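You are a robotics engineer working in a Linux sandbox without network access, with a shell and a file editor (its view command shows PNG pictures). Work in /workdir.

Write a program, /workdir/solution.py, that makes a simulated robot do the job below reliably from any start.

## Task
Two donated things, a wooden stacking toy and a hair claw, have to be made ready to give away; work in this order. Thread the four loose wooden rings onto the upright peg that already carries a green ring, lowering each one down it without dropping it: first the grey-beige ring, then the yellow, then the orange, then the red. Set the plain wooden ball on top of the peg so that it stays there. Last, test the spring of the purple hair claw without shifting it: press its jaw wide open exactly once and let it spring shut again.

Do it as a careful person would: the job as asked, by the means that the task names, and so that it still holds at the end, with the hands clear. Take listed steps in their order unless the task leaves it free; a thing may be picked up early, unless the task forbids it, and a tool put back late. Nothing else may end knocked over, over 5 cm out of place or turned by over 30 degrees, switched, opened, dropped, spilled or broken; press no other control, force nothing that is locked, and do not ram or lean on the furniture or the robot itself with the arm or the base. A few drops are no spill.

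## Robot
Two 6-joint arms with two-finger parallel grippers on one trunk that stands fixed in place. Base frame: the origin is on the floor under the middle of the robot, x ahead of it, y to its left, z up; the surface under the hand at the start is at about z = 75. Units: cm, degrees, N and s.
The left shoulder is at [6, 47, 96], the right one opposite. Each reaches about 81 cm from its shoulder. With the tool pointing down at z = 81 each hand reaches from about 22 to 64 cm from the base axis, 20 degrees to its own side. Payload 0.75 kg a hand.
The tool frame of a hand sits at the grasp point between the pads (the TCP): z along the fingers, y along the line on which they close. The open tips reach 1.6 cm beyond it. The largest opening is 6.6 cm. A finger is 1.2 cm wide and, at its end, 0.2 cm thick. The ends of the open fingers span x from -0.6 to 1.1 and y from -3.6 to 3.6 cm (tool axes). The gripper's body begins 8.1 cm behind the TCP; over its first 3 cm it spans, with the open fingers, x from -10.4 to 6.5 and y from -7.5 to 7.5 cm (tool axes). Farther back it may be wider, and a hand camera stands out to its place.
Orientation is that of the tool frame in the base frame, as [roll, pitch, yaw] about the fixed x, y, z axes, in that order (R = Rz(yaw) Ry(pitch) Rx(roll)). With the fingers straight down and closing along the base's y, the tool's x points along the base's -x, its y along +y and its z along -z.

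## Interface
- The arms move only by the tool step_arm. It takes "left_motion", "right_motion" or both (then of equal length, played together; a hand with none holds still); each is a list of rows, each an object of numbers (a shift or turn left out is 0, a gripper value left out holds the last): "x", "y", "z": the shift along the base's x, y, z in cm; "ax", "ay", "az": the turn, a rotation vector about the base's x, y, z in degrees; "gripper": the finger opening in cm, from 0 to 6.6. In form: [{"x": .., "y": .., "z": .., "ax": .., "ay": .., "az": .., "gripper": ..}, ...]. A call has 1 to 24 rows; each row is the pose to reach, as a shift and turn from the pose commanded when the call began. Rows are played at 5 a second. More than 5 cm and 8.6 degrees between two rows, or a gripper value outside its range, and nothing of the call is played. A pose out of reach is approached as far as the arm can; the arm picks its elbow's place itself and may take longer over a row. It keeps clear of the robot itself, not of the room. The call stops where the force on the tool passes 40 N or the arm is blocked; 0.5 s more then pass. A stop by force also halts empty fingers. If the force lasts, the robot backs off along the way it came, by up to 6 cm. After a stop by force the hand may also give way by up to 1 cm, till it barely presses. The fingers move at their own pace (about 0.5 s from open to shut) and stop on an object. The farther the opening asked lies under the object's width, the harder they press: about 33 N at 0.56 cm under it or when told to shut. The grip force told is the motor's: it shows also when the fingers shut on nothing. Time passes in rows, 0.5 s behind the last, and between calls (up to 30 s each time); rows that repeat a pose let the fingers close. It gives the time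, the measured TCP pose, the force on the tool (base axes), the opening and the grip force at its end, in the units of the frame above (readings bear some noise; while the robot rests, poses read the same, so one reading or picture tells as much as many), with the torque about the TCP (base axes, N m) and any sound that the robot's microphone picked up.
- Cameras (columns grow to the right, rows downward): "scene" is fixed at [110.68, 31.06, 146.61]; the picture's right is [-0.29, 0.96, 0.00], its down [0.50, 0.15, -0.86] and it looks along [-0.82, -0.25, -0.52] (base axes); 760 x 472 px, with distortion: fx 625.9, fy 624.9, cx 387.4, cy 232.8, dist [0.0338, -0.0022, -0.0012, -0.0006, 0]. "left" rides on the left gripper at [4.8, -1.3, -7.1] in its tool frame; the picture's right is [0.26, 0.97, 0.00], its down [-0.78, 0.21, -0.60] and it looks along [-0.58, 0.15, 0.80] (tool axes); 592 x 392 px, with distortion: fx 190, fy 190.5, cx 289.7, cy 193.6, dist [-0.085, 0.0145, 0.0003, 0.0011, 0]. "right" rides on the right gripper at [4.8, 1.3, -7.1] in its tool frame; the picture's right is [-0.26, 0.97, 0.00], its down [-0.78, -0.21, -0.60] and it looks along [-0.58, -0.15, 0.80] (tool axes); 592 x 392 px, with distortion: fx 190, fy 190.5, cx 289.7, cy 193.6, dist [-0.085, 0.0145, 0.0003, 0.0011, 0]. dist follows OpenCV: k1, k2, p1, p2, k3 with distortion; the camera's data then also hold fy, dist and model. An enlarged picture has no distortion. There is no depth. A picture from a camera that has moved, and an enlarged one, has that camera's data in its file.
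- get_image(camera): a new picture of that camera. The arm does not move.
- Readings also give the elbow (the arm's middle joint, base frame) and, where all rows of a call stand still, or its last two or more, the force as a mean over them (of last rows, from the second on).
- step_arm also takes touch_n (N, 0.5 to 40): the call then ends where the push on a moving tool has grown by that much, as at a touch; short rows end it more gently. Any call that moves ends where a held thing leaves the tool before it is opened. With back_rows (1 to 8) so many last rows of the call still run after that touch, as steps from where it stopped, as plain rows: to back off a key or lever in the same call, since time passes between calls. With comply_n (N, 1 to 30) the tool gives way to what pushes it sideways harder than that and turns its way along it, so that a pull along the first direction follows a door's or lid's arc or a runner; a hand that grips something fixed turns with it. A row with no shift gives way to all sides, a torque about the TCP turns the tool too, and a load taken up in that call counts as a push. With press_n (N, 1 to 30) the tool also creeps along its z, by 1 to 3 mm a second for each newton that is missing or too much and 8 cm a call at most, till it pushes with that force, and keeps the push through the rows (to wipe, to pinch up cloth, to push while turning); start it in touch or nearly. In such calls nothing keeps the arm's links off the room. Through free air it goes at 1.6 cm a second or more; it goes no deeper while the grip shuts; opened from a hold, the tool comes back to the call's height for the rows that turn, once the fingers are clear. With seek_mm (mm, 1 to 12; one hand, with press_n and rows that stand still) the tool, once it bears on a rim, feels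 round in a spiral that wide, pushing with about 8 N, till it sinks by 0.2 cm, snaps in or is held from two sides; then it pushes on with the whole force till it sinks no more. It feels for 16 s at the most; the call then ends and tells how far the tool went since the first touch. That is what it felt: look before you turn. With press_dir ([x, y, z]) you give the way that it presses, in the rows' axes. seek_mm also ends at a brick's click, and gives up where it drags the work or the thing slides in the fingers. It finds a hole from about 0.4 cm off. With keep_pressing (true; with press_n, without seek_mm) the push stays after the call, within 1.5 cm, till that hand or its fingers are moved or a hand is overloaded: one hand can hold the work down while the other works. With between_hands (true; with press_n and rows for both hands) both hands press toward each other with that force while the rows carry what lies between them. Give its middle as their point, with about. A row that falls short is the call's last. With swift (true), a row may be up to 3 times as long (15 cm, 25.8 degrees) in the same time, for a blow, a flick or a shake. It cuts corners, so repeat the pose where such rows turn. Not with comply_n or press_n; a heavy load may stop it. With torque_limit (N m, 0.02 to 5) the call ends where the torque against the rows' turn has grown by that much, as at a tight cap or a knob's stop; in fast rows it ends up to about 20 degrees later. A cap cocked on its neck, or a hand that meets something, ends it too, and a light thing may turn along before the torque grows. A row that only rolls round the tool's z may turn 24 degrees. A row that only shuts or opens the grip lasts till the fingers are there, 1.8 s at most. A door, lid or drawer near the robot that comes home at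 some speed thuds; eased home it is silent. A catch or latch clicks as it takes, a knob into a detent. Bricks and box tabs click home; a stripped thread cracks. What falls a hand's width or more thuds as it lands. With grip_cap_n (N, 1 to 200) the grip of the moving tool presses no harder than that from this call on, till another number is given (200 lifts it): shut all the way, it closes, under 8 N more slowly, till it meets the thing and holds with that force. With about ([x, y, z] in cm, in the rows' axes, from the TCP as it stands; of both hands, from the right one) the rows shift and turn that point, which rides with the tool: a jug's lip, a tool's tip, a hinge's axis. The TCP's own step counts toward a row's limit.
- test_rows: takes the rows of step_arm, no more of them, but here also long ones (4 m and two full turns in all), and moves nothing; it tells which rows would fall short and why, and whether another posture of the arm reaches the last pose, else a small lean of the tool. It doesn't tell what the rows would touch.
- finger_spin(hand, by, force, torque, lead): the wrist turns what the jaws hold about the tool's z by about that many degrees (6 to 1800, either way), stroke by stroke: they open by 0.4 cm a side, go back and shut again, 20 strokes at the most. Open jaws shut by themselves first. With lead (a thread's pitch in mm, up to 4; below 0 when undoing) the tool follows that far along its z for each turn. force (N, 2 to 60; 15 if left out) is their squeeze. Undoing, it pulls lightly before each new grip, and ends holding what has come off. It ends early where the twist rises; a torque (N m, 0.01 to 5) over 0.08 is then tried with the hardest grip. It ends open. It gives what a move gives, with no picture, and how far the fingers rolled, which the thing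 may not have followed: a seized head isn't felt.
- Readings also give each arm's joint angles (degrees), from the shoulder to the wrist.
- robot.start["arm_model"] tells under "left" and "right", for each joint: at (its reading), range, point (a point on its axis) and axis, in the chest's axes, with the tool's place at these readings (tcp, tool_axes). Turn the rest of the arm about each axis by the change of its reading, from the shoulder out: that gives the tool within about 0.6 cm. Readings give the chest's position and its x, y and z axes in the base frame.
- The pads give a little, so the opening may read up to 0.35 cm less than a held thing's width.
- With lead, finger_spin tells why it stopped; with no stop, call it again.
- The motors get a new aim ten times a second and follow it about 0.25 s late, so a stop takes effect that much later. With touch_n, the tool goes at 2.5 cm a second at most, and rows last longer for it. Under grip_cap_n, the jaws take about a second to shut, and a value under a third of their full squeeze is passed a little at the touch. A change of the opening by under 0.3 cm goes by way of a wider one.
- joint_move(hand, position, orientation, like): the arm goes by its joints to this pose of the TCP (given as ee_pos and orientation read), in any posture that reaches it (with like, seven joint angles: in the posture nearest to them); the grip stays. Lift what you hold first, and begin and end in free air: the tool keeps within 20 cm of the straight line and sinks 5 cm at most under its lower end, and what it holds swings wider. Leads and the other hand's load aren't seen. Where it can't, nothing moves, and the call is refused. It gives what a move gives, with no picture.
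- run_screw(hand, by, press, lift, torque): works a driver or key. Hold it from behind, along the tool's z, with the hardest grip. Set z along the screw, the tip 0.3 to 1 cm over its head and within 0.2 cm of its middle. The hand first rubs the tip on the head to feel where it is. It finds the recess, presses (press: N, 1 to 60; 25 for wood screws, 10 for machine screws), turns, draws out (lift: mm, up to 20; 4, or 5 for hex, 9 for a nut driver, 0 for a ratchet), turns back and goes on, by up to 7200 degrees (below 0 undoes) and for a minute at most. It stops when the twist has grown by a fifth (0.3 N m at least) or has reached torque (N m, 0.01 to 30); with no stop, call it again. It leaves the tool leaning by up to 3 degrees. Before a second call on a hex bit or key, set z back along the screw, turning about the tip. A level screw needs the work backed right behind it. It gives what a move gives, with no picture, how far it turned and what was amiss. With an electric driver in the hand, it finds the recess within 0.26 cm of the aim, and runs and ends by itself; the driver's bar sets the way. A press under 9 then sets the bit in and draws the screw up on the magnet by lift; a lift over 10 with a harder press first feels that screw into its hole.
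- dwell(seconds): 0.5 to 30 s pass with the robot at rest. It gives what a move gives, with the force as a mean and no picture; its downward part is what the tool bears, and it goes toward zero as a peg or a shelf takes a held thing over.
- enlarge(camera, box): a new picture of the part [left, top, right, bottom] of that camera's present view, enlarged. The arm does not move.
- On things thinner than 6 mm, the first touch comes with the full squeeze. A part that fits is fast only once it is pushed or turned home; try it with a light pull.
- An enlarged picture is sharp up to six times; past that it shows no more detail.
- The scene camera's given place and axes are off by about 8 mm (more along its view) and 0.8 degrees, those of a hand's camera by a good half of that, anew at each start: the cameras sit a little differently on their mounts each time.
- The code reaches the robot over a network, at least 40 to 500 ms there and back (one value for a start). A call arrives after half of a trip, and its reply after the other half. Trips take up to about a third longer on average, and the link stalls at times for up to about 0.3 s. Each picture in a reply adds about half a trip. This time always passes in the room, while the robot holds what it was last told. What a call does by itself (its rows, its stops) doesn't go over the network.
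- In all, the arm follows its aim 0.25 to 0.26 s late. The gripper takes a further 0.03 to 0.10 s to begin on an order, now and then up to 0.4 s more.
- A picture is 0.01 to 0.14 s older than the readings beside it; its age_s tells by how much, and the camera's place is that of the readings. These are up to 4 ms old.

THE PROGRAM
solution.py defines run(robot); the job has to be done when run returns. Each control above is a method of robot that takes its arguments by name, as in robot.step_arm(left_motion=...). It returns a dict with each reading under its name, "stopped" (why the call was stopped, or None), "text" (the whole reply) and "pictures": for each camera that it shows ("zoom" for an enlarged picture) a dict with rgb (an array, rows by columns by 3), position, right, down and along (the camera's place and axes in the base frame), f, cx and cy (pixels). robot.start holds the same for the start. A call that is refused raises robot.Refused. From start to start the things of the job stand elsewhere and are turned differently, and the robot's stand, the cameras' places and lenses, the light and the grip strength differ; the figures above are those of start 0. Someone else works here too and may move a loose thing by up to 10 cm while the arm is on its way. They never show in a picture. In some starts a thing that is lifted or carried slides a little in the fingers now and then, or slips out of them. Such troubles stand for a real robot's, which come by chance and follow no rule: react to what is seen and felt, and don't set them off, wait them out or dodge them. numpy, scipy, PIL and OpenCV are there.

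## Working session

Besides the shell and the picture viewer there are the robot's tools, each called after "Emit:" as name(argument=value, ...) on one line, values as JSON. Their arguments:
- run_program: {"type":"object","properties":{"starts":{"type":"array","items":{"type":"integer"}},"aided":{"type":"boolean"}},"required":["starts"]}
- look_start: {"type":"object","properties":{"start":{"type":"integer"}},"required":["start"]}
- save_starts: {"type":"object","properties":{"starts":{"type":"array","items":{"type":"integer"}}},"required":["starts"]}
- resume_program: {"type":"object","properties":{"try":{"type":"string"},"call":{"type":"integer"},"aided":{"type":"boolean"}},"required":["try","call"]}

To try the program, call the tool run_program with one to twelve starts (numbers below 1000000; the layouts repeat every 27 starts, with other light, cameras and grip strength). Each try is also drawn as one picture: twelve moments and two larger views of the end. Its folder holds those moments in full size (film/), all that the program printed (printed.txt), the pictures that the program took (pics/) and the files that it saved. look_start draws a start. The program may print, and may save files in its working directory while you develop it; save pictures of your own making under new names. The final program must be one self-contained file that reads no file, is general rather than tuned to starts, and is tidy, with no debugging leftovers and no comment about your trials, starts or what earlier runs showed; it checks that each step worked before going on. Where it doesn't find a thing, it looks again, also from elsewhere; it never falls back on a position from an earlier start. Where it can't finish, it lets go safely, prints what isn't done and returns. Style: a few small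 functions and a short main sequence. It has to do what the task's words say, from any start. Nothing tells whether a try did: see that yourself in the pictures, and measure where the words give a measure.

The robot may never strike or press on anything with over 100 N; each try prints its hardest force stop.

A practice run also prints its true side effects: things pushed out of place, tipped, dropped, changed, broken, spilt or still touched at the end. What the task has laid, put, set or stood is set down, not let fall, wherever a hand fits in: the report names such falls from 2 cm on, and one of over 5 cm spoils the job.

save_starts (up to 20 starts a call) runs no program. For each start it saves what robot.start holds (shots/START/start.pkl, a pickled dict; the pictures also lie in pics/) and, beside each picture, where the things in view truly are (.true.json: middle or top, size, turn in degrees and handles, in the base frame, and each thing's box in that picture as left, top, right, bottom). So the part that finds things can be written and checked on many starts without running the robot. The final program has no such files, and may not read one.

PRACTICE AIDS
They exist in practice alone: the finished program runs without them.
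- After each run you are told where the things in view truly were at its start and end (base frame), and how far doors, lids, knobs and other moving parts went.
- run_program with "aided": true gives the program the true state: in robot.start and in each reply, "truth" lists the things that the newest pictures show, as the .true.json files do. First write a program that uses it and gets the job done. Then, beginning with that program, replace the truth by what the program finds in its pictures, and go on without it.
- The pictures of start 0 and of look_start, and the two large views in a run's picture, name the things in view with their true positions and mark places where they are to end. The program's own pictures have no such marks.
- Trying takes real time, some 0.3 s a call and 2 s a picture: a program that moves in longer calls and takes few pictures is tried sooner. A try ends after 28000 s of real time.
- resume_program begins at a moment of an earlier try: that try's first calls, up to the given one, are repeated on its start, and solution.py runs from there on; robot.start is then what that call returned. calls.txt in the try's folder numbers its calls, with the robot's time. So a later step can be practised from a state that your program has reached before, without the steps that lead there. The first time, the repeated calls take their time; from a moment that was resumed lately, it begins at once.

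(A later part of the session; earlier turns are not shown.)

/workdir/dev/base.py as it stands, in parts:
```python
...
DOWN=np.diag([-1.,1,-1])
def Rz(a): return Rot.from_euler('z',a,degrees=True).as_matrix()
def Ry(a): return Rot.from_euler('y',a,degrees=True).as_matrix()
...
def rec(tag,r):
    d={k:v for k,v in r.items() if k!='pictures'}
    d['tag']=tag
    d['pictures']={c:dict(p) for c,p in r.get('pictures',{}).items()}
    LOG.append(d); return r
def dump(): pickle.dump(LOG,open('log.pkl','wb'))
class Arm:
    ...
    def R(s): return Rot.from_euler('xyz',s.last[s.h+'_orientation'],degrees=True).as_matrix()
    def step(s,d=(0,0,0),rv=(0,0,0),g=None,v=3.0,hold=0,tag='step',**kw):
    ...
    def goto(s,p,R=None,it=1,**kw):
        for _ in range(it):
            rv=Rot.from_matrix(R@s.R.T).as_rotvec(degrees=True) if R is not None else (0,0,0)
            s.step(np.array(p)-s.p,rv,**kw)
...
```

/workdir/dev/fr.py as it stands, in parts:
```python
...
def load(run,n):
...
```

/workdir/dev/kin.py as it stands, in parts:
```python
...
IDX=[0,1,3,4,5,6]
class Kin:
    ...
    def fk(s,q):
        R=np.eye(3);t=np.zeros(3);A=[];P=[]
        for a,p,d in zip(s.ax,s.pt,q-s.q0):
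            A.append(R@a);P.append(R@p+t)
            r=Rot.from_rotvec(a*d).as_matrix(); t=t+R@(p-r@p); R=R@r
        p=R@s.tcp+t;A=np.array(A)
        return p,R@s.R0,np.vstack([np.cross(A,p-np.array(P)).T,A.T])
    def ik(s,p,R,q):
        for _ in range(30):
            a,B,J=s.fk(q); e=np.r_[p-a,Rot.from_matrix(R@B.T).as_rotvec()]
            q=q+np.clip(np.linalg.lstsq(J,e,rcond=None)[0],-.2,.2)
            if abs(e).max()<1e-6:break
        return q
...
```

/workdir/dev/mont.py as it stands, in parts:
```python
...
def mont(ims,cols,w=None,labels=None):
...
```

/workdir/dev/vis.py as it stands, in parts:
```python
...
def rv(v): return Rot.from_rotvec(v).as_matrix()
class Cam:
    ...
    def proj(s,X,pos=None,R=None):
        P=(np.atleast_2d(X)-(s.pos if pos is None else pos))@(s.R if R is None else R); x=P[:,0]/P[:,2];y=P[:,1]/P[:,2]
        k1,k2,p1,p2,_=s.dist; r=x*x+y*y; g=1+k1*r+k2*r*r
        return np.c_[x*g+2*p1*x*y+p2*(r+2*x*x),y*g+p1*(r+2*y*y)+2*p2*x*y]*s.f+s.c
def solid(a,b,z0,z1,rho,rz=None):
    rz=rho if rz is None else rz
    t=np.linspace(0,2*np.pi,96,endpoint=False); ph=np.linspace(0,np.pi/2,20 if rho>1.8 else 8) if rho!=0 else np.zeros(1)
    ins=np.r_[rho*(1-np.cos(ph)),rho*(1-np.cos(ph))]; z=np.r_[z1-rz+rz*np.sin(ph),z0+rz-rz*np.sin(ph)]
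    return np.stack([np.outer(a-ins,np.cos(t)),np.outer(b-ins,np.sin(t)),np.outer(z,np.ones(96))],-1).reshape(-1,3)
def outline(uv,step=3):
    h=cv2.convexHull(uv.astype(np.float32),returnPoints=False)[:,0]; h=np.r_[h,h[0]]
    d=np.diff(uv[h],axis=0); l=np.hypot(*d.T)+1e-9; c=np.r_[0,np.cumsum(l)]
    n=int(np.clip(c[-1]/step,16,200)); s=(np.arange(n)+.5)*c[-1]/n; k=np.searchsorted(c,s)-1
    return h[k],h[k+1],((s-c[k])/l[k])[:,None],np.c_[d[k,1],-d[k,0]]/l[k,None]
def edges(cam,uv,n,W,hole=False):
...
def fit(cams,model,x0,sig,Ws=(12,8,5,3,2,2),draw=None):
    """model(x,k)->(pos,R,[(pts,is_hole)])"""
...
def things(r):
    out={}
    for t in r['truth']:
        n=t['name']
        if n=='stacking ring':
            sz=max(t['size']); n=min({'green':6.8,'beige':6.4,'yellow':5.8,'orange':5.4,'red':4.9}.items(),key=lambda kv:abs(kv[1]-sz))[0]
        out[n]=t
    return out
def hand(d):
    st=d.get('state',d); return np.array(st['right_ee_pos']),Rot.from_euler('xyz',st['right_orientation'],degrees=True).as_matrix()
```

View /workdir/view/a.png

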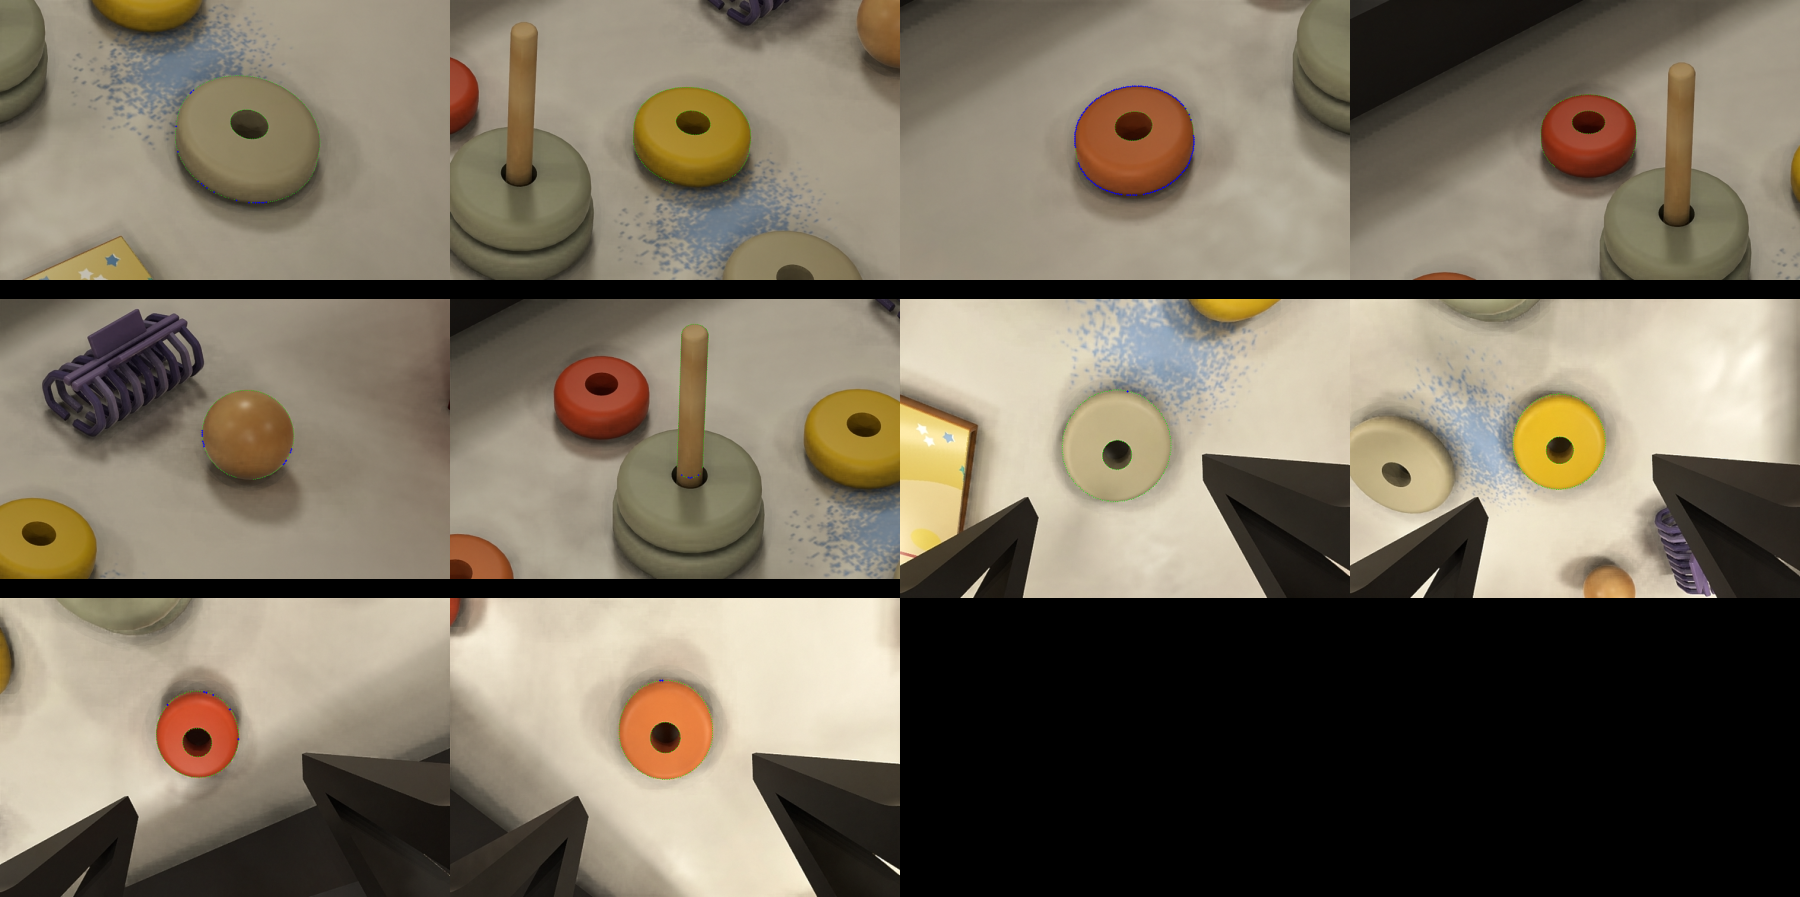

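```bash
cd /workdir; cat > dev/col.py <<'E'
import sys; sys.path.insert(0,'dev')
from vis import *; import json
from collections import defaultdict
def white(rgb):
    p=rgb.reshape(-1,3).astype(float); mx=p.max(1); s=p[(p.min(1)>.62*mx)&(mx>90)]
    return np.median(s[s.sum(1)>=np.percentile(s.sum(1),30)],0)
for cn in ['right','scene']:
  S=defaultdict(list)
  for s in range(40):
    d=pickle.load(open(f'shots/{s}/start.pkl','rb')); rgb=d['pictures'][cn]['rgb']; w=white(rgb); S['white'].append(np.r_[w,w[1]/w[0],w[2]/w[0],0])
    T=things({'truth':json.load(open(f'shots/{s}/pics/000_{cn}.true.json'))['things']})
    for n in ['beige','yellow','orange','red','green','wooden ball','hair claw jaw']:
        if n not in T or 'box' not in T[n]: continue
        l,t,r,b=T[n]['box']
        if t<0 or l<0 or r>=rgb.shape[1] or b>=rgb.shape[0]: continue
        yy,xx=np.mgrid[t:b,l:r]; rr=np.hypot((xx-(l+r)/2)/(r-l),(yy-(t+b)/2)/(b-t)); px=rgb[t:b,l:r][(rr<.3)]; c=np.median(px,0)/w
        if c.max()<.25: continue
        h=cv2.cvtColor(c[None,None].astype(np.float32),cv2.COLOR_RGB2HSV)[0,0]; S[n].append(np.r_[c,h])
  for n,v in S.items(): print(cn,n[:8].ljust(8),len(v),np.min(v,0),np.median(v,0),np.max(v,0))
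E
python3 dev/col.py
cat > dev/pnp.py <<'E'
import sys; sys.path.insert(0,'dev')
from vis import *; from mont import mont
RAD={'beige':3.2,'yellow':2.9,'orange':2.7,'red':2.45}
def parts(T):
    P=[]
    for n,r in RAD.items():
        c=np.array(T[n]['centre']); P+=[(solid(r,r,-.9,.9,.58)+c,0),(solid(.85,.85,.9,.9,0)+c,1)]
    c=np.array(T['stacking peg']['centre']); c[2]=75
    P+=[(solid(.6,.6,3.6,12.6,.35)+c,0),(np.r_[solid(3.4,3.4,1.8,3.6,.58),solid(3.6,3.6,0,1.8,.58)]+c,0),(solid(2.33,2.33,-2.33,2.33,2.33)+T['wooden ball']['centre'],0)]
    return P
def pnp(cam,P,x0=None,dr=None):
    if x0 is None:
        gx=cv2.Sobel(cv2.GaussianBlur(cam.lab,(0,0),1.5),-1,1,0);gy=cv2.Sobel(cv2.GaussianBlur(cam.lab,(0,0),1.5),-1,0,1)
        dark=cv2.dilate((cv2.morphologyEx((cam.lab[...,0]<18).astype(np.uint8),cv2.MORPH_OPEN,np.ones((15,15)))),np.ones((13,13)))>0; gx[dark]=0;gy[dark]=0
        X=[];N=[]
        for p,h in P:
            if ((p-cam.pos)@cam.R)[:,2].min()<2 or abs(cam.proj(p.mean(0))-300).max()>400: continue
            i,j,t,n=outline(cam.proj(p),6); X.append(p[i]*(1-t)+p[j]*t);N.append(n)
        X=np.concatenate(X);N=np.concatenate(N);best=(0,)
        for a in np.radians(np.arange(-8,8.1,.7)):
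          for b in np.radians(np.arange(-8,8.1,.7)):
            for c in np.radians([-4,-2,0,2,4]):
                pos=cam.pos+np.cross([a,b,c],cam.R[:,2]*-8.5)
                uv=np.round(cam.proj(X,pos,rv([a,b,c])@cam.R)).astype(int); ok=(uv>=0).all(1)&(uv<[592,392]).all(1); u,v=uv[ok].T
                sc=np.minimum(np.linalg.norm(gx[v,u]*N[ok,:1]+gy[v,u]*N[ok,1:],axis=1),50).sum()
                if sc>best[0]: best=(sc,np.r_[pos-cam.pos,a,b,c])
        x0=best[1]
    return fit([cam],lambda x,k:(cam.pos+x[:3],rv(x[3:])@cam.R,P),x0,np.array([2,2,2,.2,.2,.2]),Ws=(6,5,4,3,2,2),draw=dr)
if __name__=='__main__':
  for run in sys.argv[1:]:
    L=pickle.load(open(run+'/log.pkl','rb')); P=parts(things(L[0]))
    for i,d in enumerate(L):
        if 'right' not in d['pictures']: continue
        cam=Cam(d['pictures']['right']); x,e=pnp(cam,P); p,R=hand(d)
        dt=cam.pos+x[:3]+rv(x[3:])@(p-cam.pos)-p
        print(i,d['tag'][:9].ljust(9),p.round(1),'dp',dt,'rot',np.degrees(x[3:]),'rot_tool',np.degrees(R.T@x[3:]).round(1),round(e,2))
E
python3 dev/pnp.py runs/005_start14 runs/005_start11
```

```text
right white    40 [178.   167.   146.     0.91   0.8    0.  ] [219.5  210.   193.5    0.96   0.88   0.  ] [254.   250.   233.     1.01   0.97   0.  ]
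right yellow   39 [ 0.95  0.79  0.19 47.03  0.64  0.95] [ 1.01  0.87  0.23 49.8   0.77  1.01] [ 1.04  0.93  0.34 53.78  0.81  1.04]
right orange   40 [ 0.93  0.53  0.3  21.79  0.61  0.93] [ 0.98  0.59  0.35 23.3   0.65  0.98] [ 1.04  0.66  0.4  25.63  0.68  1.04]
right red      26 [ 0.82  0.34  0.22 11.64  0.7   0.82] [ 0.92  0.38  0.25 12.51  0.73  0.92] [ 0.97  0.43  0.29 13.37  0.76  0.97]
right green    38 [ 0.7   0.7   0.61 48.14  0.11  0.7 ] [ 0.75  0.75  0.65 57.89  0.13  0.75] [ 0.81  0.81  0.72 74.71  0.17  0.81]
right wooden b 26 [ 0.79  0.61  0.4  32.14  0.43  0.79] [ 0.94  0.75  0.49 33.94  0.48  0.94] [ 1.01  0.83  0.56 37.41  0.56  1.01]
right hair cla 29 [  0.4    0.34   0.49 256.47   0.28   0.49] [  0.44   0.38   0.54 262.61   0.3    0.54] [  0.52   0.45   0.64 267.95   0.34   0.64]
right beige    27 [ 0.55  0.52  0.45 39.59  0.13  0.55] [ 0.92  0.89  0.76 46.2   0.17  0.92] [ 0.97  0.94  0.82 52.18  0.21  0.97]
scene white    40 [189.  179.  160.    0.9   0.8   0. ] [231.   216.   201.     0.95   0.86   0.  ] [255.   253.   243.     1.11   1.11   0.  ]
scene beige    40 [ 0.71  0.68  0.57 38.98  0.14  0.71] [ 0.89  0.85  0.73 46.94  0.18  0.89] [ 0.98  0.95  0.82 52.48  0.23  0.98]
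scene yellow   40 [ 0.86  0.71  0.18 47.23  0.55  0.86] [ 1.    0.86  0.23 49.31  0.76  1.  ] [ 1.05  0.95  0.47 55.77  0.8   1.05]
scene orange   40 [ 0.92  0.55  0.31 22.13  0.58  0.92] [ 0.98  0.6   0.35 23.69  0.64  0.98] [ 1.04  0.67  0.41 26.62  0.67  1.04]
scene red      40 [ 0.85  0.35  0.21 10.78  0.6   0.85] [ 0.93  0.4   0.26 12.58  0.72  0.93] [ 0.98  0.51  0.4  17.68  0.76  0.98]
scene green    38 [ 0.68  0.7   0.6  46.18  0.09  0.7 ] [ 0.75  0.75  0.66 62.87  0.12  0.75] [ 0.81  0.82  0.74 76.88  0.17  0.82]
scene wooden b 40 [ 0.69  0.51  0.32 29.92  0.42  0.69] [ 0.9   0.71  0.47 33.65  0.48  0.9 ] [ 0.96  0.79  0.54 36.33  0.53  0.96]
scene hair cla 40 [  0.25   0.22   0.31 251.09   0.12   0.31] [  0.36   0.32   0.4  263.84   0.24   0.4 ] [  0.44   0.4    0.54 279.22   0.31   0.54]
0 start     [ 32.8 -47.  118.4] dp [ 0.1  -0.02  0.28] rot [ 2.5   1.93 -1.54] rot_tool [-2.5  1.9  1.5] 0.47
2 over      [ 37.6 -20.4 104.8] dp [-0.01 -0.57  0.25] rot [ 0.76  3.38 -2.56] rot_tool [-0.8  3.4  2.5] 0.52
45 hi beige  [ 45.2 -16.6  95.4] dp [-0.18 -0.54  0.53] rot [ 0.57  2.26 -3.08] rot_tool [-1.7  1.7  3.1] 0.34
47 lo beige  [ 45.4 -16.2  83.9] dp [ 0.08 -0.71  0.25] rot [ 0.88  2.44 -3.96] rot_tool [-2.   1.7  4. ] 0.37
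52 hi yellow [ 36.  -13.2  96.9] dp [ 0.19 -0.64  0.26] rot [ 0.59  3.09 -3.19] rot_tool [-3.1 -0.1  3.2] 0.37
54 lo yellow [ 35.3 -12.8  85.1] dp [ 0.32 -0.69  0.27] rot [ 0.08  3.09 -4.03] rot_tool [-2.9  0.5  4.1] 0.23
59 hi red    [ 25.4 -21.   97.1] dp [ 0.01 -0.31  0.36] rot [ 0.37  3.18 -3.41] rot_tool [-0.1 -3.3  3.4] 0.38
61 lo red    [ 24.9 -21.3  84.5] dp [ 0.06 -0.46  0.24] rot [-0.32  2.37 -4.53] rot_tool [-0.8 -2.2  4.6] 0.41
66 hi orange [ 30.6 -33.9  95.9] dp [-0.05  0.6   0.47] rot [ 0.01  3.73 -3.47] rot_tool [ 3.7 -1.   3.3] 0.25
68 lo orange [ 30.6 -34.2  84.1] dp [-0.11 -0.03  0.3 ] rot [ 0.03  3.69 -4.38] rot_tool [ 3.5 -1.1  4.4] 0.18
73 hi wooden [36.5 -6.3 95.8] dp [ 0.65 -0.47  0.36] rot [-0.42  4.13 -2.9 ] rot_tool [-3.9  1.4  2.9] 0.18
75 lo wooden [36.4 -6.2 95.7] dp [ 0.61 -0.52  0.35] rot [-0.34  4.03 -2.88] rot_tool [-3.8  1.3  2.9] 0.2
79 peg       [ 33.9 -22.8  91.7] dp [-0.03 -0.64  0.19] rot [ 0.49  2.93 -3.88] rot_tool [-1.6  2.6  3.8] 0.39
81 peg       [ 36.6 -23.2  92.8] dp [-0.   -0.59  0.18] rot [ 0.73  3.09 -3.78] rot_tool [-1.6  2.6  3.8] 0.37
83 peg       [ 34.2 -23.   91.2] dp [-0.04 -0.63  0.19] rot [ 0.54  2.9  -3.88] rot_tool [-1.5  2.6  3.8] 0.34
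85 peg       [ 31.2 -23.1  92.2] dp [-0.04 -0.65  0.16] rot [ 0.38  3.01 -3.97] rot_tool [-1.4  2.7  4. ] 0.42
87 peg       [ 33.7 -23.   92.6] dp [-0.04 -0.62  0.18] rot [ 0.59  3.01 -3.81] rot_tool [-1.5  2.6  3.9] 0.39
89 peg       [ 34.1 -20.   92. ] dp [-0.02 -0.66  0.18] rot [ 0.33  2.96 -3.77] rot_tool [-1.3  2.7  3.8] 0.39
91 peg       [ 34.1 -22.7  91.3] dp [-0.03 -0.61  0.19] rot [ 0.5   2.92 -3.86] rot_tool [-1.6  2.6  3.8] 0.34
93 peg       [ 33.9 -26.   92. ] dp [-0.03 -0.58  0.19] rot [ 0.81  2.97 -3.85] rot_tool [-1.8  2.5  3.9] 0.37
95 peg       [ 34.1 -23.4  92.6] dp [-0.05 -0.61  0.17] rot [ 0.61  2.93 -3.82] rot_tool [-1.5  2.5  3.9] 0.41
97 peg       [ 34.1 -22.9  94.7] dp [-0.02 -0.6   0.21] rot [ 0.61  3.07 -3.59] rot_tool [-1.6  2.7  3.6] 0.43
99 peg       [ 34.2 -22.8  92.8] dp [-0.01 -0.63  0.19] rot [ 0.58  2.95 -3.78] rot_tool [-1.5  2.6  3.8] 0.41
101 peg       [ 33.8 -23.1  89.2] dp [ 0.03 -0.68  0.14] rot [ 0.5   2.76 -4.02] rot_tool [-1.4  2.4  4. ] 0.36
103 peg       [ 33.7 -23.2  90.6] dp [-0.02 -0.61  0.24] rot [ 0.49  2.87 -3.97] rot_tool [-1.6  2.6  3.9] 0.4
106 side      [ 20.3 -32.9  88.9] dp [-0.03 -0.54  0.11] rot [ 0.25  2.81 -4.24] rot_tool [-1.8  2.1  4.3] 0.37
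0 start     [ 35.9 -44.8 112.8] dp [ 0.29  0.09 -0.83] rot [ 1.84 -2.17 -4.18] rot_tool [-1.9 -2.2  4.2] 0.63
2 over      [ 42.8 -20.2 104.9] dp [-0.03  0.41 -0.98] rot [ 3.01 -0.56 -4.39] rot_tool [-3.  -0.6  4.4] 0.62
45 hi beige  [ 51.6 -17.1  96.2] dp [-0.48 -1.22 -1.21] rot [ 7.65 -2.19 -5.  ] rot_tool [-5.9 -5.3  5.1] 0.53
47 lo beige  [ 51.6 -16.8  83.9] dp [ 0.4  -0.22 -0.76] rot [ 6.82  3.34 -1.18] rot_tool [-7.6 -0.   1.3] 0.7
52 hi yellow [ 41.5 -14.9  97. ] dp [ 0.09  0.64 -0.81] rot [ 3.2   0.2  -5.05] rot_tool [-0.9 -3.1  5. ] 0.33
54 lo yellow [ 41.1 -14.8  85.3] dp [-0.02  0.59 -0.92] rot [ 3.3  -0.25 -5.51] rot_tool [-0.4 -3.1  5.6] 0.29
59 hi red    [ 31.3 -24.1  97.4] dp [-1.03 -0.04 -1.21] rot [ 5.1  -1.42 -5.09] rot_tool [5.2 2.2 4.8] 1.0
61 lo red    [ 31.  -24.6  84.6] dp [-0.34 -0.38 -0.88] rot [10.37 -0.76 -5.  ] rot_tool [10.   2.7  5.1] 0.65
66 hi orange [ 38.3 -34.2  96.2] dp [-0.28  0.06 -1.05] rot [ 3.2  -1.54 -5.46] rot_tool [-1.3  3.4  5.4] 0.47
68 lo orange [ 38.8 -34.3  83.8] dp [ 0.06  0.36 -1.07] rot [ 1.07 -0.44 -5.82] rot_tool [-0.4  1.   5.8] 0.3
73 hi wooden [42.4 -3.3 95.6] dp [-0.37  1.43 -0.01] rot [ 4.61 -3.72 -1.99] rot_tool [ 2.4 -5.4  1.9] 0.28
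75 lo wooden [42.6 -2.1 94.7] dp [-0.11  0.12 -0.53] rot [ 4.98  0.09 -3.88] rot_tool [-1.2 -4.8  3.9] 0.17
79 peg       [ 38.6 -22.8  91.3] dp [-0.11  0.37 -1.12] rot [ 2.97 -1.17 -5.32] rot_tool [-2.5 -2.1  5.3] 0.51
81 peg       [ 41.9 -23.2  93.1] dp [ 0.01  0.36 -1.04] rot [ 3.12 -0.93 -5.34] rot_tool [-2.5 -2.   5.4] 0.5
83 peg       [ 39.4 -23.1  90.9] dp [-0.08  0.39 -1.12] rot [ 2.91 -1.2  -5.37] rot_tool [-2.5 -2.1  5.3] 0.47
85 peg       [ 36.  -23.   92.2] dp [-0.14  0.44 -1.05] rot [ 3.03 -0.91 -5.44] rot_tool [-2.5 -1.9  5.4] 0.53
87 peg       [ 38.7 -23.   92.9] dp [-0.05  0.42 -1.09] rot [ 3.18 -1.05 -5.32] rot_tool [-2.5 -2.1  5.4] 0.47
89 peg       [ 39.2 -20.2  91.9] dp [-0.12  0.43 -1.08] rot [ 3.06 -0.98 -5.28] rot_tool [-2.5 -2.   5.3] 0.45
91 peg       [ 38.9 -22.7  90.9] dp [-0.11  0.38 -1.11] rot [ 2.91 -1.2  -5.38] rot_tool [-2.5 -2.1  5.3] 0.46
93 peg       [ 39.  -25.9  92.2] dp [-0.02  0.35 -1.12] rot [ 3.   -1.28 -5.38] rot_tool [-2.4 -2.2  5.4] 0.45
95 peg       [ 39.  -23.3  93. ] dp [-0.02  0.38 -1.09] rot [ 3.2  -1.04 -5.3 ] rot_tool [-2.5 -2.1  5.4] 0.45
97 peg       [ 39.1 -23.1  94.8] dp [-0.09  0.4  -1.05] rot [ 3.06 -0.97 -5.27] rot_tool [-2.5 -1.9  5.3] 0.51
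99 peg       [ 39.1 -22.8  92.6] dp [-0.06  0.39 -1.09] rot [ 3.09 -1.06 -5.31] rot_tool [-2.5 -2.1  5.3] 0.46
101 peg       [ 38.9 -23.   89. ] dp [-0.02  0.38 -1.14] rot [ 2.98 -1.18 -5.46] rot_tool [-2.4 -2.1  5.5] 0.45
103 peg       [ 38.6 -23.2  90.2] dp [-0.12  0.36 -1.12] rot [ 2.85 -1.24 -5.42] rot_tool [-2.5 -2.1  5.4] 0.49
106 side      [ 25.3 -32.8  89.4] dp [-0.13  0.49 -1.  ] rot [ 2.98 -0.98 -5.79] rot_tool [-1.7 -2.6  5.8] 0.49
```

```bash
cd /workdir; cat > dev/fing.py <<'E'
import sys; sys.path.insert(0,'dev')
from vis import *; from mont import mont
def segs(g,w):
    x0,x1,xb,xc,yc,t,dy=g; S=[]
    for s in(-1,1):
        y=w/2+dy
        pts=np.array([[xb,y,-.5],[x0,y,1.6],[x1,y,1.6],[x1,y+t,1.6],[xc,y+yc,-.5]])*[1,s,1]
        for a,b in[(0,1),(1,2),(3,4)]: S.append((pts[a],pts[b]) if s<0 else (pts[b],pts[a]))
    return np.array(S)
T=np.linspace(.12,.88,10)[None,:,None]
def pts(g,w): S=segs(g,w); return (S[:,:1]*(1-T)+S[:,1:]*T).reshape(-1,3)
def nrm(cam,g,w,pos,R):
    uv=cam.proj(pts(g,w),pos,R).reshape(6,10,2); d=uv[:,-1]-uv[:,0]; d/=np.hypot(*d.T)[:,None]; return np.repeat(np.c_[-d[:,1],d[:,0]],10,0)
V=[]
def add(s,d,key,w):
    p,R=hand(d); c=Cam(d['pictures'][key]); c.pos=R.T@(c.pos-p); c.R=R.T@c.R; V.append((s,c,w))
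for s in range(40): add(s,pickle.load(open(f'shots/{s}/start.pkl','rb')),'right',6.6)
P0=np.mean([c.pos for _,c,_ in V],0); R0=Rot.from_matrix([c.R for _,c,_ in V]).mean().as_matrix(); print(P0)
for s in(14,11):
    for d in pickle.load(open(f'runs/005_start{s}/log.pkl','rb')):
        if d['tag'] in('finger','z beige','z orange') and d['state']['right_width']>3: add(s,d,'zoom',round(d['state']['right_width']*5)/5)
g=np.array([-.3,.9,-1.1,1.7,1.0,.2,0]); X=np.zeros((40,6))
G=np.stack(np.meshgrid(*[np.arange(-1.5,1.51,.1)]*3),-1).reshape(-1,3)
for s,c,w in V[:40]:
    n=nrm(c,g,w,P0,R0); uv=c.proj((pts(g,w)[None]-G[:,None]).reshape(-1,3),P0,R0).reshape(len(G),-1,2); Lm=np.clip(c.lab[...,0],20,45)
    f=lambda q:cv2.remap(Lm,*np.moveaxis(q.astype(np.float32),-1,0),cv2.INTER_LINEAR)
    X[s,:3]=G[(f(uv+2*n)-f(uv-2*n)).sum(1).argmax()]
for W in (6,4,3,2):
    M=[]
    for s,c,w in V:
        pos,R=P0+X[s,:3],rv(X[s,3:])@R0; n=nrm(c,g,w,pos,R); e,ok=edges(c,c.proj(pts(g,w),pos,R),n,W*c.f[0]/250,True); M.append((n,e,ok))
    def res(x):
        g=x[:7];X=x[7:].reshape(40,6)
        return np.concatenate([(((c.proj(pts(g,w),P0+X[s,:3],rv(X[s,3:])@R0)-e)*n).sum(1))[ok] for (s,c,w),(n,e,ok) in zip(V,M)]+[(X/[.5,.5,.5,.01,.01,.01]*.15).ravel()])
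    r=least_squares(res,np.r_[g,X.ravel()],loss='cauchy',f_scale=W/6,max_nfev=6); g=r.x[:7];X=r.x[7:].reshape(40,6)
    print(g.round(3).tolist(),np.median(abs(r.fun))*1.5)
print(X[:,:3].mean(0),X[:,:3].std(0),abs(X[:,:3]).max(0),np.degrees(X[:,3:]).mean(0),np.degrees(X[:,3:]).std(0),X[[11,14]])
dr=[]
for s,c,w in [V[11],V[40],V[42],V[-1]]:
    im=c.rgb[...,::-1].copy()
    for a in c.proj(pts(g,w),P0+X[s,:3],rv(X[s,3:])@R0): cv2.circle(im,tuple(int(round(v)) for v in a),1,(0,255,0),-1)
    dr.append(im)
cv2.imwrite('view/a.png',mont(dr,4,400))
E
python3 dev/fing.py
cat > dev/e3.py <<'E'
def run(robot):
    try: main(robot)
    finally: dump()
def main(robot):
    rec('start',robot.start); K=Kin(robot.start); out=[]
    l=Arm(robot,'left'); l.goto([38,46,108],DOWN,v=4.5)
    a=Arm(robot,'right'); a.last=l.last
    def q(): return K.ik(a.p,a.R,np.radians(a.last['right_joint angles'])[IDX])
    for r,t,z in [(30,25,93),(45,25,93),(58,25,93),(68,40,90)]:
        a.goto([6+r*np.cos(.6),-47+r*np.sin(.6),z],Rz(34)@Ry(-t)@DOWN,v=4); o=[]
        for s in [1,-1,1,-1]:
            q0=q(); dq=s*np.radians([4,-5,4,4,4,4]); p0,R0,_=K.fk(q0); p1,R1,_=K.fk(q0+dq)
            a.step(p1-p0,Rot.from_matrix(R1@R0.T).as_rotvec(degrees=True),v=1,hold=2); o.append(np.degrees((dq-(q()-q0))*np.sign(dq))/2)
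        out.append(f'{r} {np.mean(o[1:],0)} {np.std(o[1:],0)}')
    open('out.txt','w').write('\n'.join(out)+'\n')
E
(cat dev/base.py; sed '/^if __name__/,$d' dev/kin.py; cat dev/e3.py) > solution.py
```

```text
[ 4.81  1.27 -7.04]
[-0.294, 0.923, -1.073, 1.648, 0.991, 0.204, -0.03] 1.4664992096761467
[-0.414, 1.066, -0.974, 1.473, 0.91, 0.237, -0.035] 0.6974641405458964
[-0.473, 1.034, -0.929, 1.511, 0.951, 0.218, -0.035] 0.42226052781025686
[-0.475, 1.028, -0.927, 1.52, 0.956, 0.216, -0.035] 0.3230843379895634
[-0.08 -0.04  0.34] [0.44 0.3  0.59] [1.1  0.7  1.48] [-0.05 -0.4   0.09] [0.3  0.37 0.46] [[ 0.08 -0.12  1.36  0.   -0.    0.  ]
 [-0.42 -0.31 -0.02 -0.   -0.   -0.  ]]
```

View /workdir/view/a.png

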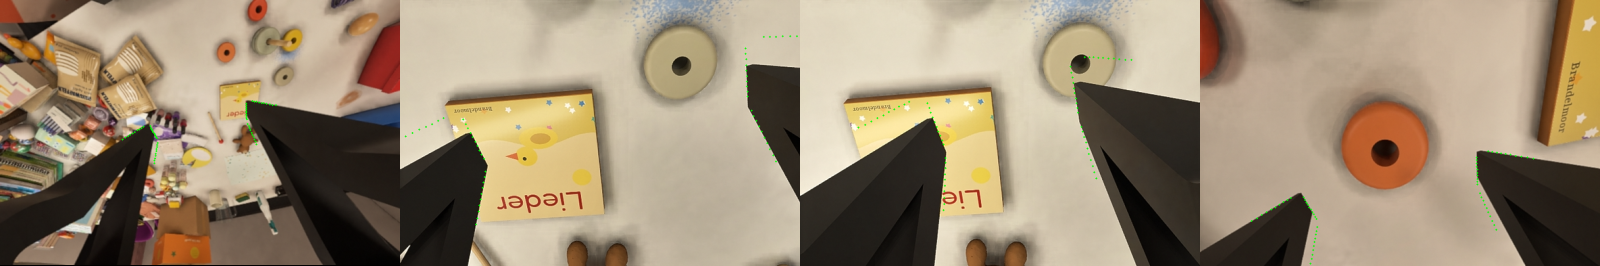

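Emit:
run_program(starts=[14,3], aided=true)

```text
start 14: the program ran to its end; ended at 50 s after 21 calls; force stops 0; side effects: none; picture: runs/006_start14/film.png
truly, at the start (base frame, cm): stacking ring middle [45.4, -16.4, 75.9], turned -32.0 degrees; stacking peg middle [34.0, -23.0, 81.3], turned -90.0 degrees; stacking ring middle [35.6, -12.9, 75.9], turned 119.0 degrees; stacking ring middle [30.6, -34.1, 75.9], turned -162.0 degrees; stacking ring middle [25.2, -21.2, 75.9], turned 105.0 degrees; wooden ball middle [37.6, 0.6, 77.2], turned -48.0 degrees; hair claw jaw middle [30.8, 0.0, 76.7], turned to -0.0 degrees (shut 0.0, open 60.0); hair claw middle [28.4, 0.0, 77.2], turned -90.0 degrees; stacking ring middle [34.0, -23.0, 77.7], turned -90.0 degrees; gift box lid middle [49.9, 27.0, 83.9], turned -88.0 degrees; nail polish bottle cap middle [48.1, -56.7, 79.5], turned -90.0 degrees; nail polish bottle cap middle [45.1, -61.8, 79.5], turned -90.0 degrees; nail polish bottle cap middle [47.5, -59.7, 79.5], turned -90.0 degrees; nail polish bottle cap middle [42.7, -63.9, 79.5], turned -90.0 degrees; nail polish bottle cap middle [50.8, -58.2, 79.5], turned -90.0 degrees; nail polish bottle cap middle [52.3, -55.5, 79.5], turned -90.0 degrees
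truly, at the end (base frame, cm): stacking ring middle [45.4, -16.4, 75.9], turned -32.0 degrees; stacking peg middle [34.0, -23.0, 81.3], turned -90.0 degrees; stacking ring middle [35.6, -12.9, 75.9], turned 119.0 degrees; stacking ring middle [30.6, -34.1, 75.9], turned -162.0 degrees; stacking ring middle [25.2, -21.2, 75.9], turned 105.0 degrees; wooden ball middle [37.6, 0.6, 77.2], turned -48.0 degrees; hair claw jaw middle [30.8, 0.0, 76.7], turned to -0.0 degrees (shut 0.0, open 60.0); rear wheels middle [76.6, -8.6, 76.3], turned to -0.0 degrees (shut 0.0, open 360.0); wooden lorry middle [77.6, -11.4, 77.7], turned -70.0 degrees; front wheels middle [78.6, -14.2, 76.3], turned to -0.0 degrees (shut 0.0, open 360.0); dice game middle [86.2, -7.2, 76.5], turned -100.0 degrees; teddy bear middle [71.0, -32.4, 76.8]; song book middle [51.1, -33.0, 75.6], turned -102.0 degrees; raisin box middle [85.0, 3.9, 76.1], turned -65.0 degrees; gift box lid middle [49.9, 27.0, 83.9], turned -88.0 degrees; stacking ring middle [34.0, -23.0, 77.7], turned -90.0 degrees
truly, parts that move: hair claw jaw turns from 0 (shut) to 60 (open) degrees: -0 at the start, -0 to -0 on the way, -0 at the end; rear wheels turns from 0 (shut) to 360 (open) degrees: -0 at the start, -0 to -0 on the way, -0 at the end; front wheels turns from 0 (shut) to 360 (open) degrees: -0 at the start, -0 to -0 on the way, -0 at the end

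start 3: the program ran to its end; ended at 44 s after 21 calls; force stops 0; side effects: none; picture: runs/006_start3/film.png
truly, at the start (base frame, cm): stacking ring middle [59.1, -22.6, 75.9], turned -118.0 degrees; stacking peg middle [44.0, -28.0, 81.3], turned -90.0 degrees; stacking ring middle [45.9, -19.2, 75.9], turned -103.0 degrees; stacking ring middle [39.6, -38.0, 75.9], turned -126.0 degrees; stacking ring middle [34.3, -29.5, 75.9], turned 87.0 degrees; wooden ball middle [57.9, -0.5, 77.2], turned 164.0 degrees; hair claw jaw middle [40.8, -5.0, 76.7], turned to -0.0 degrees (shut 0.0, open 60.0); stacking ring middle [44.0, -28.0, 77.7], turned -90.0 degrees; packing card middle [52.0, 54.0, 75.0], turned -90.0 degrees; song book middle [61.1, -38.0, 75.6], turned -102.0 degrees; ink pad middle [64.0, 50.0, 75.8], turned -90.0 degrees; rubber stamp middle [62.0, 60.0, 78.9], turned -90.0 degrees; gift box lid middle [59.9, 22.0, 83.9], turned -88.0 degrees; nail polish bottle cap middle [62.3, -60.5, 79.5], turned -90.0 degrees; nail polish bottle cap middle [52.7, -68.9, 79.5], turned -90.0 degrees; nail polish bottle middle [62.3, -60.5, 78.6], turned -90.0 degrees
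truly, at the end (base frame, cm): stacking ring middle [59.1, -22.6, 75.9], turned -118.0 degrees; stacking peg middle [44.0, -28.0, 81.3], turned -90.0 degrees; stacking ring middle [45.9, -19.2, 75.9], turned -103.0 degrees; stacking ring middle [39.6, -38.0, 75.9], turned -126.0 degrees; stacking ring middle [34.3, -29.5, 75.9], turned 87.0 degrees; wooden ball middle [57.9, -0.5, 77.2], turned 164.0 degrees; hair claw jaw middle [40.8, -5.0, 76.7], turned to -0.0 degrees (shut 0.0, open 60.0); hair claw middle [38.4, -5.0, 77.2], turned -90.0 degrees; rear wheels middle [86.6, -13.6, 76.3], turned to -0.0 degrees (shut 0.0, open 360.0); stacking ring middle [44.0, -28.0, 77.7], turned -90.0 degrees; wooden lorry middle [87.6, -16.4, 77.7], turned -70.0 degrees; gift box lid middle [59.9, 22.0, 83.9], turned -88.0 degrees; front wheels middle [88.6, -19.2, 76.3], turned to -0.0 degrees (shut 0.0, open 360.0); gift box middle [59.9, 22.0, 79.8], turned -88.0 degrees; song book middle [61.1, -38.0, 75.6], turned -102.0 degrees; packing card middle [52.0, 54.0, 75.0], turned -90.0 degrees
truly, parts that move: hair claw jaw turns from 0 (shut) to 60 (open) degrees: -0 at the start, -0 to -0 on the way, -0 at the end; rear wheels turns from 0 (shut) to 360 (open) degrees: -0 at the start, -0 to -0 on the way, -0 at the end; front wheels turns from 0 (shut) to 360 (open) degrees: -0 at the start, -0 to -0 on the way, -0 at the end
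```

```bash
cd /workdir; cat runs/006*/out.txt
```

```text
30 [-0.04  0.52  0.46  0.56  0.04 -0.4 ] [0.15 0.01 0.02 0.32 0.04 0.37]
45 [ 0.11  0.71  0.36  0.15  0.09 -0.06] [0.02 0.04 0.05 0.08 0.09 0.03]
58 [ 0.13  0.99  0.27  0.26  0.25 -0.01] [0.03 0.02 0.08 0.1  0.08 0.15]
68 [ 0.08  1.38  0.69  0.42 -0.02 -0.27] [0.02 0.05 0.1  0.12 0.06 0.15]
30 [-0.13  0.64  0.34  0.44  0.12 -0.49] [0.07 0.04 0.02 0.16 0.09 0.11]
45 [ 0.1   0.96  0.37  0.4   0.07 -0.26] [0.03 0.03 0.12 0.08 0.14 0.14]
58 [0.13 1.33 0.55 0.32 0.15 0.06] [0.03 0.05 0.08 0.11 0.06 0.18]
68 [ 0.11  1.55  0.77  0.44 -0.1  -0.16] [0.02 0.06 0.12 0.09 0.04 0.05]
```

```bash
cd /workdir; cat > dev/fing2.py <<'E'
import sys; sys.path.insert(0,'dev')
from vis import *
for s in(14,11):
    for d in pickle.load(open(f'runs/005_start{s}/log.pkl','rb')):
        if d['tag']=='finger' and d['state']['right_width']>3:
            p,R=hand(d); c=Cam(d['pictures']['zoom']); Rc=R.T@c.R
            m=(c.lab[...,0]<35).astype(np.uint8); cs=sorted(cv2.findContours(m,cv2.RETR_EXTERNAL,cv2.CHAIN_APPROX_NONE)[0],key=cv2.contourArea)[-2:]
            o=[]
            for k in sorted(cs,key=lambda k:k[:,0,0].mean()):
                q=cv2.approxPolyDP(k,1.5,True)[:,0]; r=np.c_[(q-c.c)/c.f,np.ones(len(q))]@Rc.T; r=r[:,:2]/r[:,2:]
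                o.append(' '.join(f'({a},{b}|{x:.3f},{y:.3f})' for (a,b),(x,y) in zip(q,r) if not((a<2 or a>589) and b>389)))
            print(s,d['state']['right_width'],'\n L',o[0],'\n R',o[1])
E
python3 dev/fing2.py
cat > dev/e4.py <<'E'
def run(robot):
    try: main(robot)
    finally: dump()
def main(robot):
    rec('start',robot.start); K=Kin(robot.start); out=[]
    a=Arm(robot,'right')
    def move(p,R,v,hold,relax,gain=1):
        q=K.ik(a.p,a.R,np.radians(a.last['right_joint angles'])[IDX]); p0,R0=a.p,a.R
        d=np.r_[p-p0,Rot.from_matrix(R@R0.T).as_rotvec()]; n=int(np.ceil(np.linalg.norm(d[:3])/v)); rows=[]
        for k in range(1,n+1):
            q1=K.ik(p0+d[:3]*k/n,Rot.from_rotvec(d[3:]*k/n).as_matrix()@R0,q); J=K.fk(q1)[2]
            b=np.radians([.12,.85,.37,.15,.1,0])*gain
            rows.append(d*k/n+J@(b*np.clip((q1-q)*n/np.radians(.1),-1,1))); q=q1
        rows+=[rows[-1]]*hold+[d]*relax
        rows=[dict(zip(['x','y','z','ax','ay','az'],map(float,np.r_[r[:3],np.degrees(r[3:])]))) for r in rows]
        a.last=rec('m',robot.step_arm(right_motion=rows)); return np.r_[(a.p-p)*10]
    R=Rz(34)@Ry(-25)@DOWN; P=np.array([39,-23,96.]); a.goto(P,R); rng=np.random.default_rng(0)
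    f=lambda e:'['+' '.join(f'{x:4.1f}' for x in Rz(-34)@e)+']'
    for hold,relax in [(2,1),(5,1),(3,4)]:
        out.append(f'hold {hold} relax {relax}')
        for k in range(4):
            p=P+rng.normal(0,1.5,3); o=[move(p,R,1,hold,relax) for _ in range(4)]
            a.last=robot.dwell(seconds=3); o.append((a.p-p)*10)
            o+=[move(p-[0,0,z],R,.5,hold,relax) for z in(1,2)]
            out.append(' '.join(map(f,o)))
    open('out.txt','w').write('\n'.join(out)+'\n')
E
(cat dev/base.py; sed '/^if __name__/,$d' dev/kin.py; cat dev/e4.py) > solution.py
```

```text
14 6.61 
 L (105,197|-0.451,-0.491) (96,198|-0.448,-0.509) (0,250|-0.508,-0.748) (0,375|-0.827,-0.940) (13,361|-0.793,-0.886) (15,362|-0.797,-0.883) (0,388|-0.866,-0.964) (99,392|-0.940,-0.740) (128,249|-0.571,-0.499) (128,243|-0.558,-0.493) 
 R (513,98|-0.451,0.262) (515,157|-0.564,0.261) (591,296|-0.933,0.402) (591,100|-0.489,0.390) (524,95|-0.451,0.281)
14 4.98 
 L (149,186|-0.451,-0.403) (138,189|-0.451,-0.425) (0,268|-0.548,-0.774) (38,392|-0.903,-0.885) (53,373|-0.853,-0.818) (55,375|-0.860,-0.817) (46,392|-0.908,-0.866) (147,392|-0.970,-0.630) (171,240|-0.574,-0.408) (170,230|-0.551,-0.401) 
 R (459,110|-0.450,0.171) (464,169|-0.565,0.168) (568,392|-1.230,0.355) (591,123|-0.533,0.391) (470,108|-0.452,0.189)
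14 3.4 
 L (195,175|-0.451,-0.312) (184,178|-0.452,-0.334) (0,290|-0.600,-0.805) (197,392|-1.001,-0.513) (215,224|-0.561,-0.312) 
 R (406,123|-0.450,0.079) (416,185|-0.576,0.079) (498,391|-1.183,0.192) (591,152|-0.590,0.392) (417,121|-0.452,0.098)
11 6.59 
 L (71,241|-0.524,-0.603) (60,243|-0.522,-0.626) (0,279|-0.572,-0.790) (79,392|-0.926,-0.791) (82,374|-0.872,-0.755) (87,363|-0.842,-0.727) (111,391|-0.943,-0.714) (114,392|-0.948,-0.709) (86,360|-0.832,-0.725) (100,290|-0.652,-0.602) 
 R (534,132|-0.524,0.293) (535,196|-0.656,0.291) (591,299|-0.943,0.399) (591,136|-0.558,0.390) (549,129|-0.525,0.319)
11 5.02 
 L (121,229|-0.523,-0.494) (111,231|-0.522,-0.515) (33,281|-0.594,-0.725) (24,285|-0.599,-0.749) (17,280|-0.583,-0.756) (12,284|-0.590,-0.772) (18,282|-0.589,-0.757) (22,286|-0.600,-0.754) (0,302|-0.627,-0.822) (130,392|-0.958,-0.670) (144,302|-0.706,-0.524) (149,290|-0.678,-0.501) (147,286|-0.667,-0.501) (148,280|-0.653,-0.492) 
 R (472,146|-0.522,0.186) (478,213|-0.665,0.185) (542,352|-1.075,0.296) (528,357|-1.083,0.265) (505,375|-1.129,0.210) (499,375|-1.126,0.197) (496,378|-1.134,0.189) (490,378|-1.130,0.176) (478,383|-1.140,0.147) (468,392|-1.166,0.121) (554,392|-1.219,0.322) (557,389|-1.210,0.329) (560,392|-1.223,0.336) (591,166|-0.617,0.392) (487,144|-0.525,0.212)
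11 3.39 
 L (173,217|-0.524,-0.385) (164,218|-0.521,-0.402) (150,228|-0.536,-0.438) (145,224|-0.525,-0.443) (148,228|-0.535,-0.441) (146,231|-0.540,-0.448) (39,302|-0.649,-0.741) (36,301|-0.645,-0.746) (35,296|-0.632,-0.741) (23,282|-0.592,-0.747) (16,280|-0.583,-0.758) (11,284|-0.590,-0.774) (17,282|-0.588,-0.759) (36,304|-0.652,-0.750) (0,329|-0.696,-0.864) (183,392|-0.991,-0.545) (194,293|-0.710,-0.412) (200,288|-0.701,-0.395) (201,282|-0.686,-0.387) (196,276|-0.669,-0.392) (197,270|-0.655,-0.384) 
 R (412,160|-0.522,0.079) (420,222|-0.657,0.075) (481,380|-1.132,0.155) (480,385|-1.149,0.151) (468,392|-1.166,0.121) (591,206|-0.705,0.395) (424,158|-0.524,0.100)
```

Emit:
run_program(starts=[3])

```text
start 3: the program ran to its end; ended at 200 s after 85 calls; force stops 0; side effects: none; picture: runs/007_start3/film.png
truly, at the start (base frame, cm): stacking ring middle [59.1, -22.6, 75.9], turned -118.0 degrees; stacking peg middle [44.0, -28.0, 81.3], turned -90.0 degrees; stacking ring middle [45.9, -19.2, 75.9], turned -103.0 degrees; stacking ring middle [39.6, -38.0, 75.9], turned -126.0 degrees; stacking ring middle [34.3, -29.5, 75.9], turned 87.0 degrees; wooden ball middle [57.9, -0.5, 77.2], turned 164.0 degrees; hair claw jaw middle [40.8, -5.0, 76.7], turned to -0.0 degrees (shut 0.0, open 60.0); stacking ring middle [44.0, -28.0, 77.7], turned -90.0 degrees; packing card middle [52.0, 54.0, 75.0], turned -90.0 degrees; song book middle [61.1, -38.0, 75.6], turned -102.0 degrees; ink pad middle [64.0, 50.0, 75.8], turned -90.0 degrees; rubber stamp middle [62.0, 60.0, 78.9], turned -90.0 degrees; gift box lid middle [59.9, 22.0, 83.9], turned -88.0 degrees; nail polish bottle cap middle [62.3, -60.5, 79.5], turned -90.0 degrees; nail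 polish bottle cap middle [52.7, -68.9, 79.5], turned -90.0 degrees; nail polish bottle middle [62.3, -60.5, 78.6], turned -90.0 degrees
truly, at the end (base frame, cm): stacking ring middle [59.1, -22.6, 75.9], turned -118.0 degrees; stacking peg middle [44.0, -28.0, 81.3], turned -90.0 degrees; stacking ring middle [45.9, -19.2, 75.9], turned -103.0 degrees; stacking ring middle [39.6, -38.0, 75.9], turned -126.0 degrees; stacking ring middle [34.3, -29.5, 75.9], turned 87.0 degrees; wooden ball middle [57.9, -0.5, 77.2], turned 164.0 degrees; hair claw jaw middle [40.8, -5.0, 76.7], turned to -0.0 degrees (shut 0.0, open 60.0); stacking ring middle [44.0, -28.0, 77.7], turned -90.0 degrees; hair claw middle [38.4, -5.0, 77.2], turned -90.0 degrees; song book middle [61.1, -38.0, 75.6], turned -102.0 degrees; packing card middle [52.0, 54.0, 75.0], turned -90.0 degrees; ink pad middle [64.0, 50.0, 75.8], turned -90.0 degrees; rubber stamp middle [62.0, 60.0, 78.9], turned -90.0 degrees; gift box lid middle [59.9, 22.0, 83.9], turned -88.0 degrees; gift box middle [59.9, 22.0, 79.8], turned -88.0 degrees; kitchen scale tare button middle [73.4, 46.5, 76.9], slid to -0.0 (shut 0.0, open 0.2)
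truly, parts that move: hair claw jaw turns from 0 (shut) to 60 (open) degrees: -0 at the start, -0 to -0 on the way, -0 at the end; kitchen scale tare button slides from 0 (shut) to 2 (open) mm: -0 at the start, -0 to -0 on the way, -0 at the end
```

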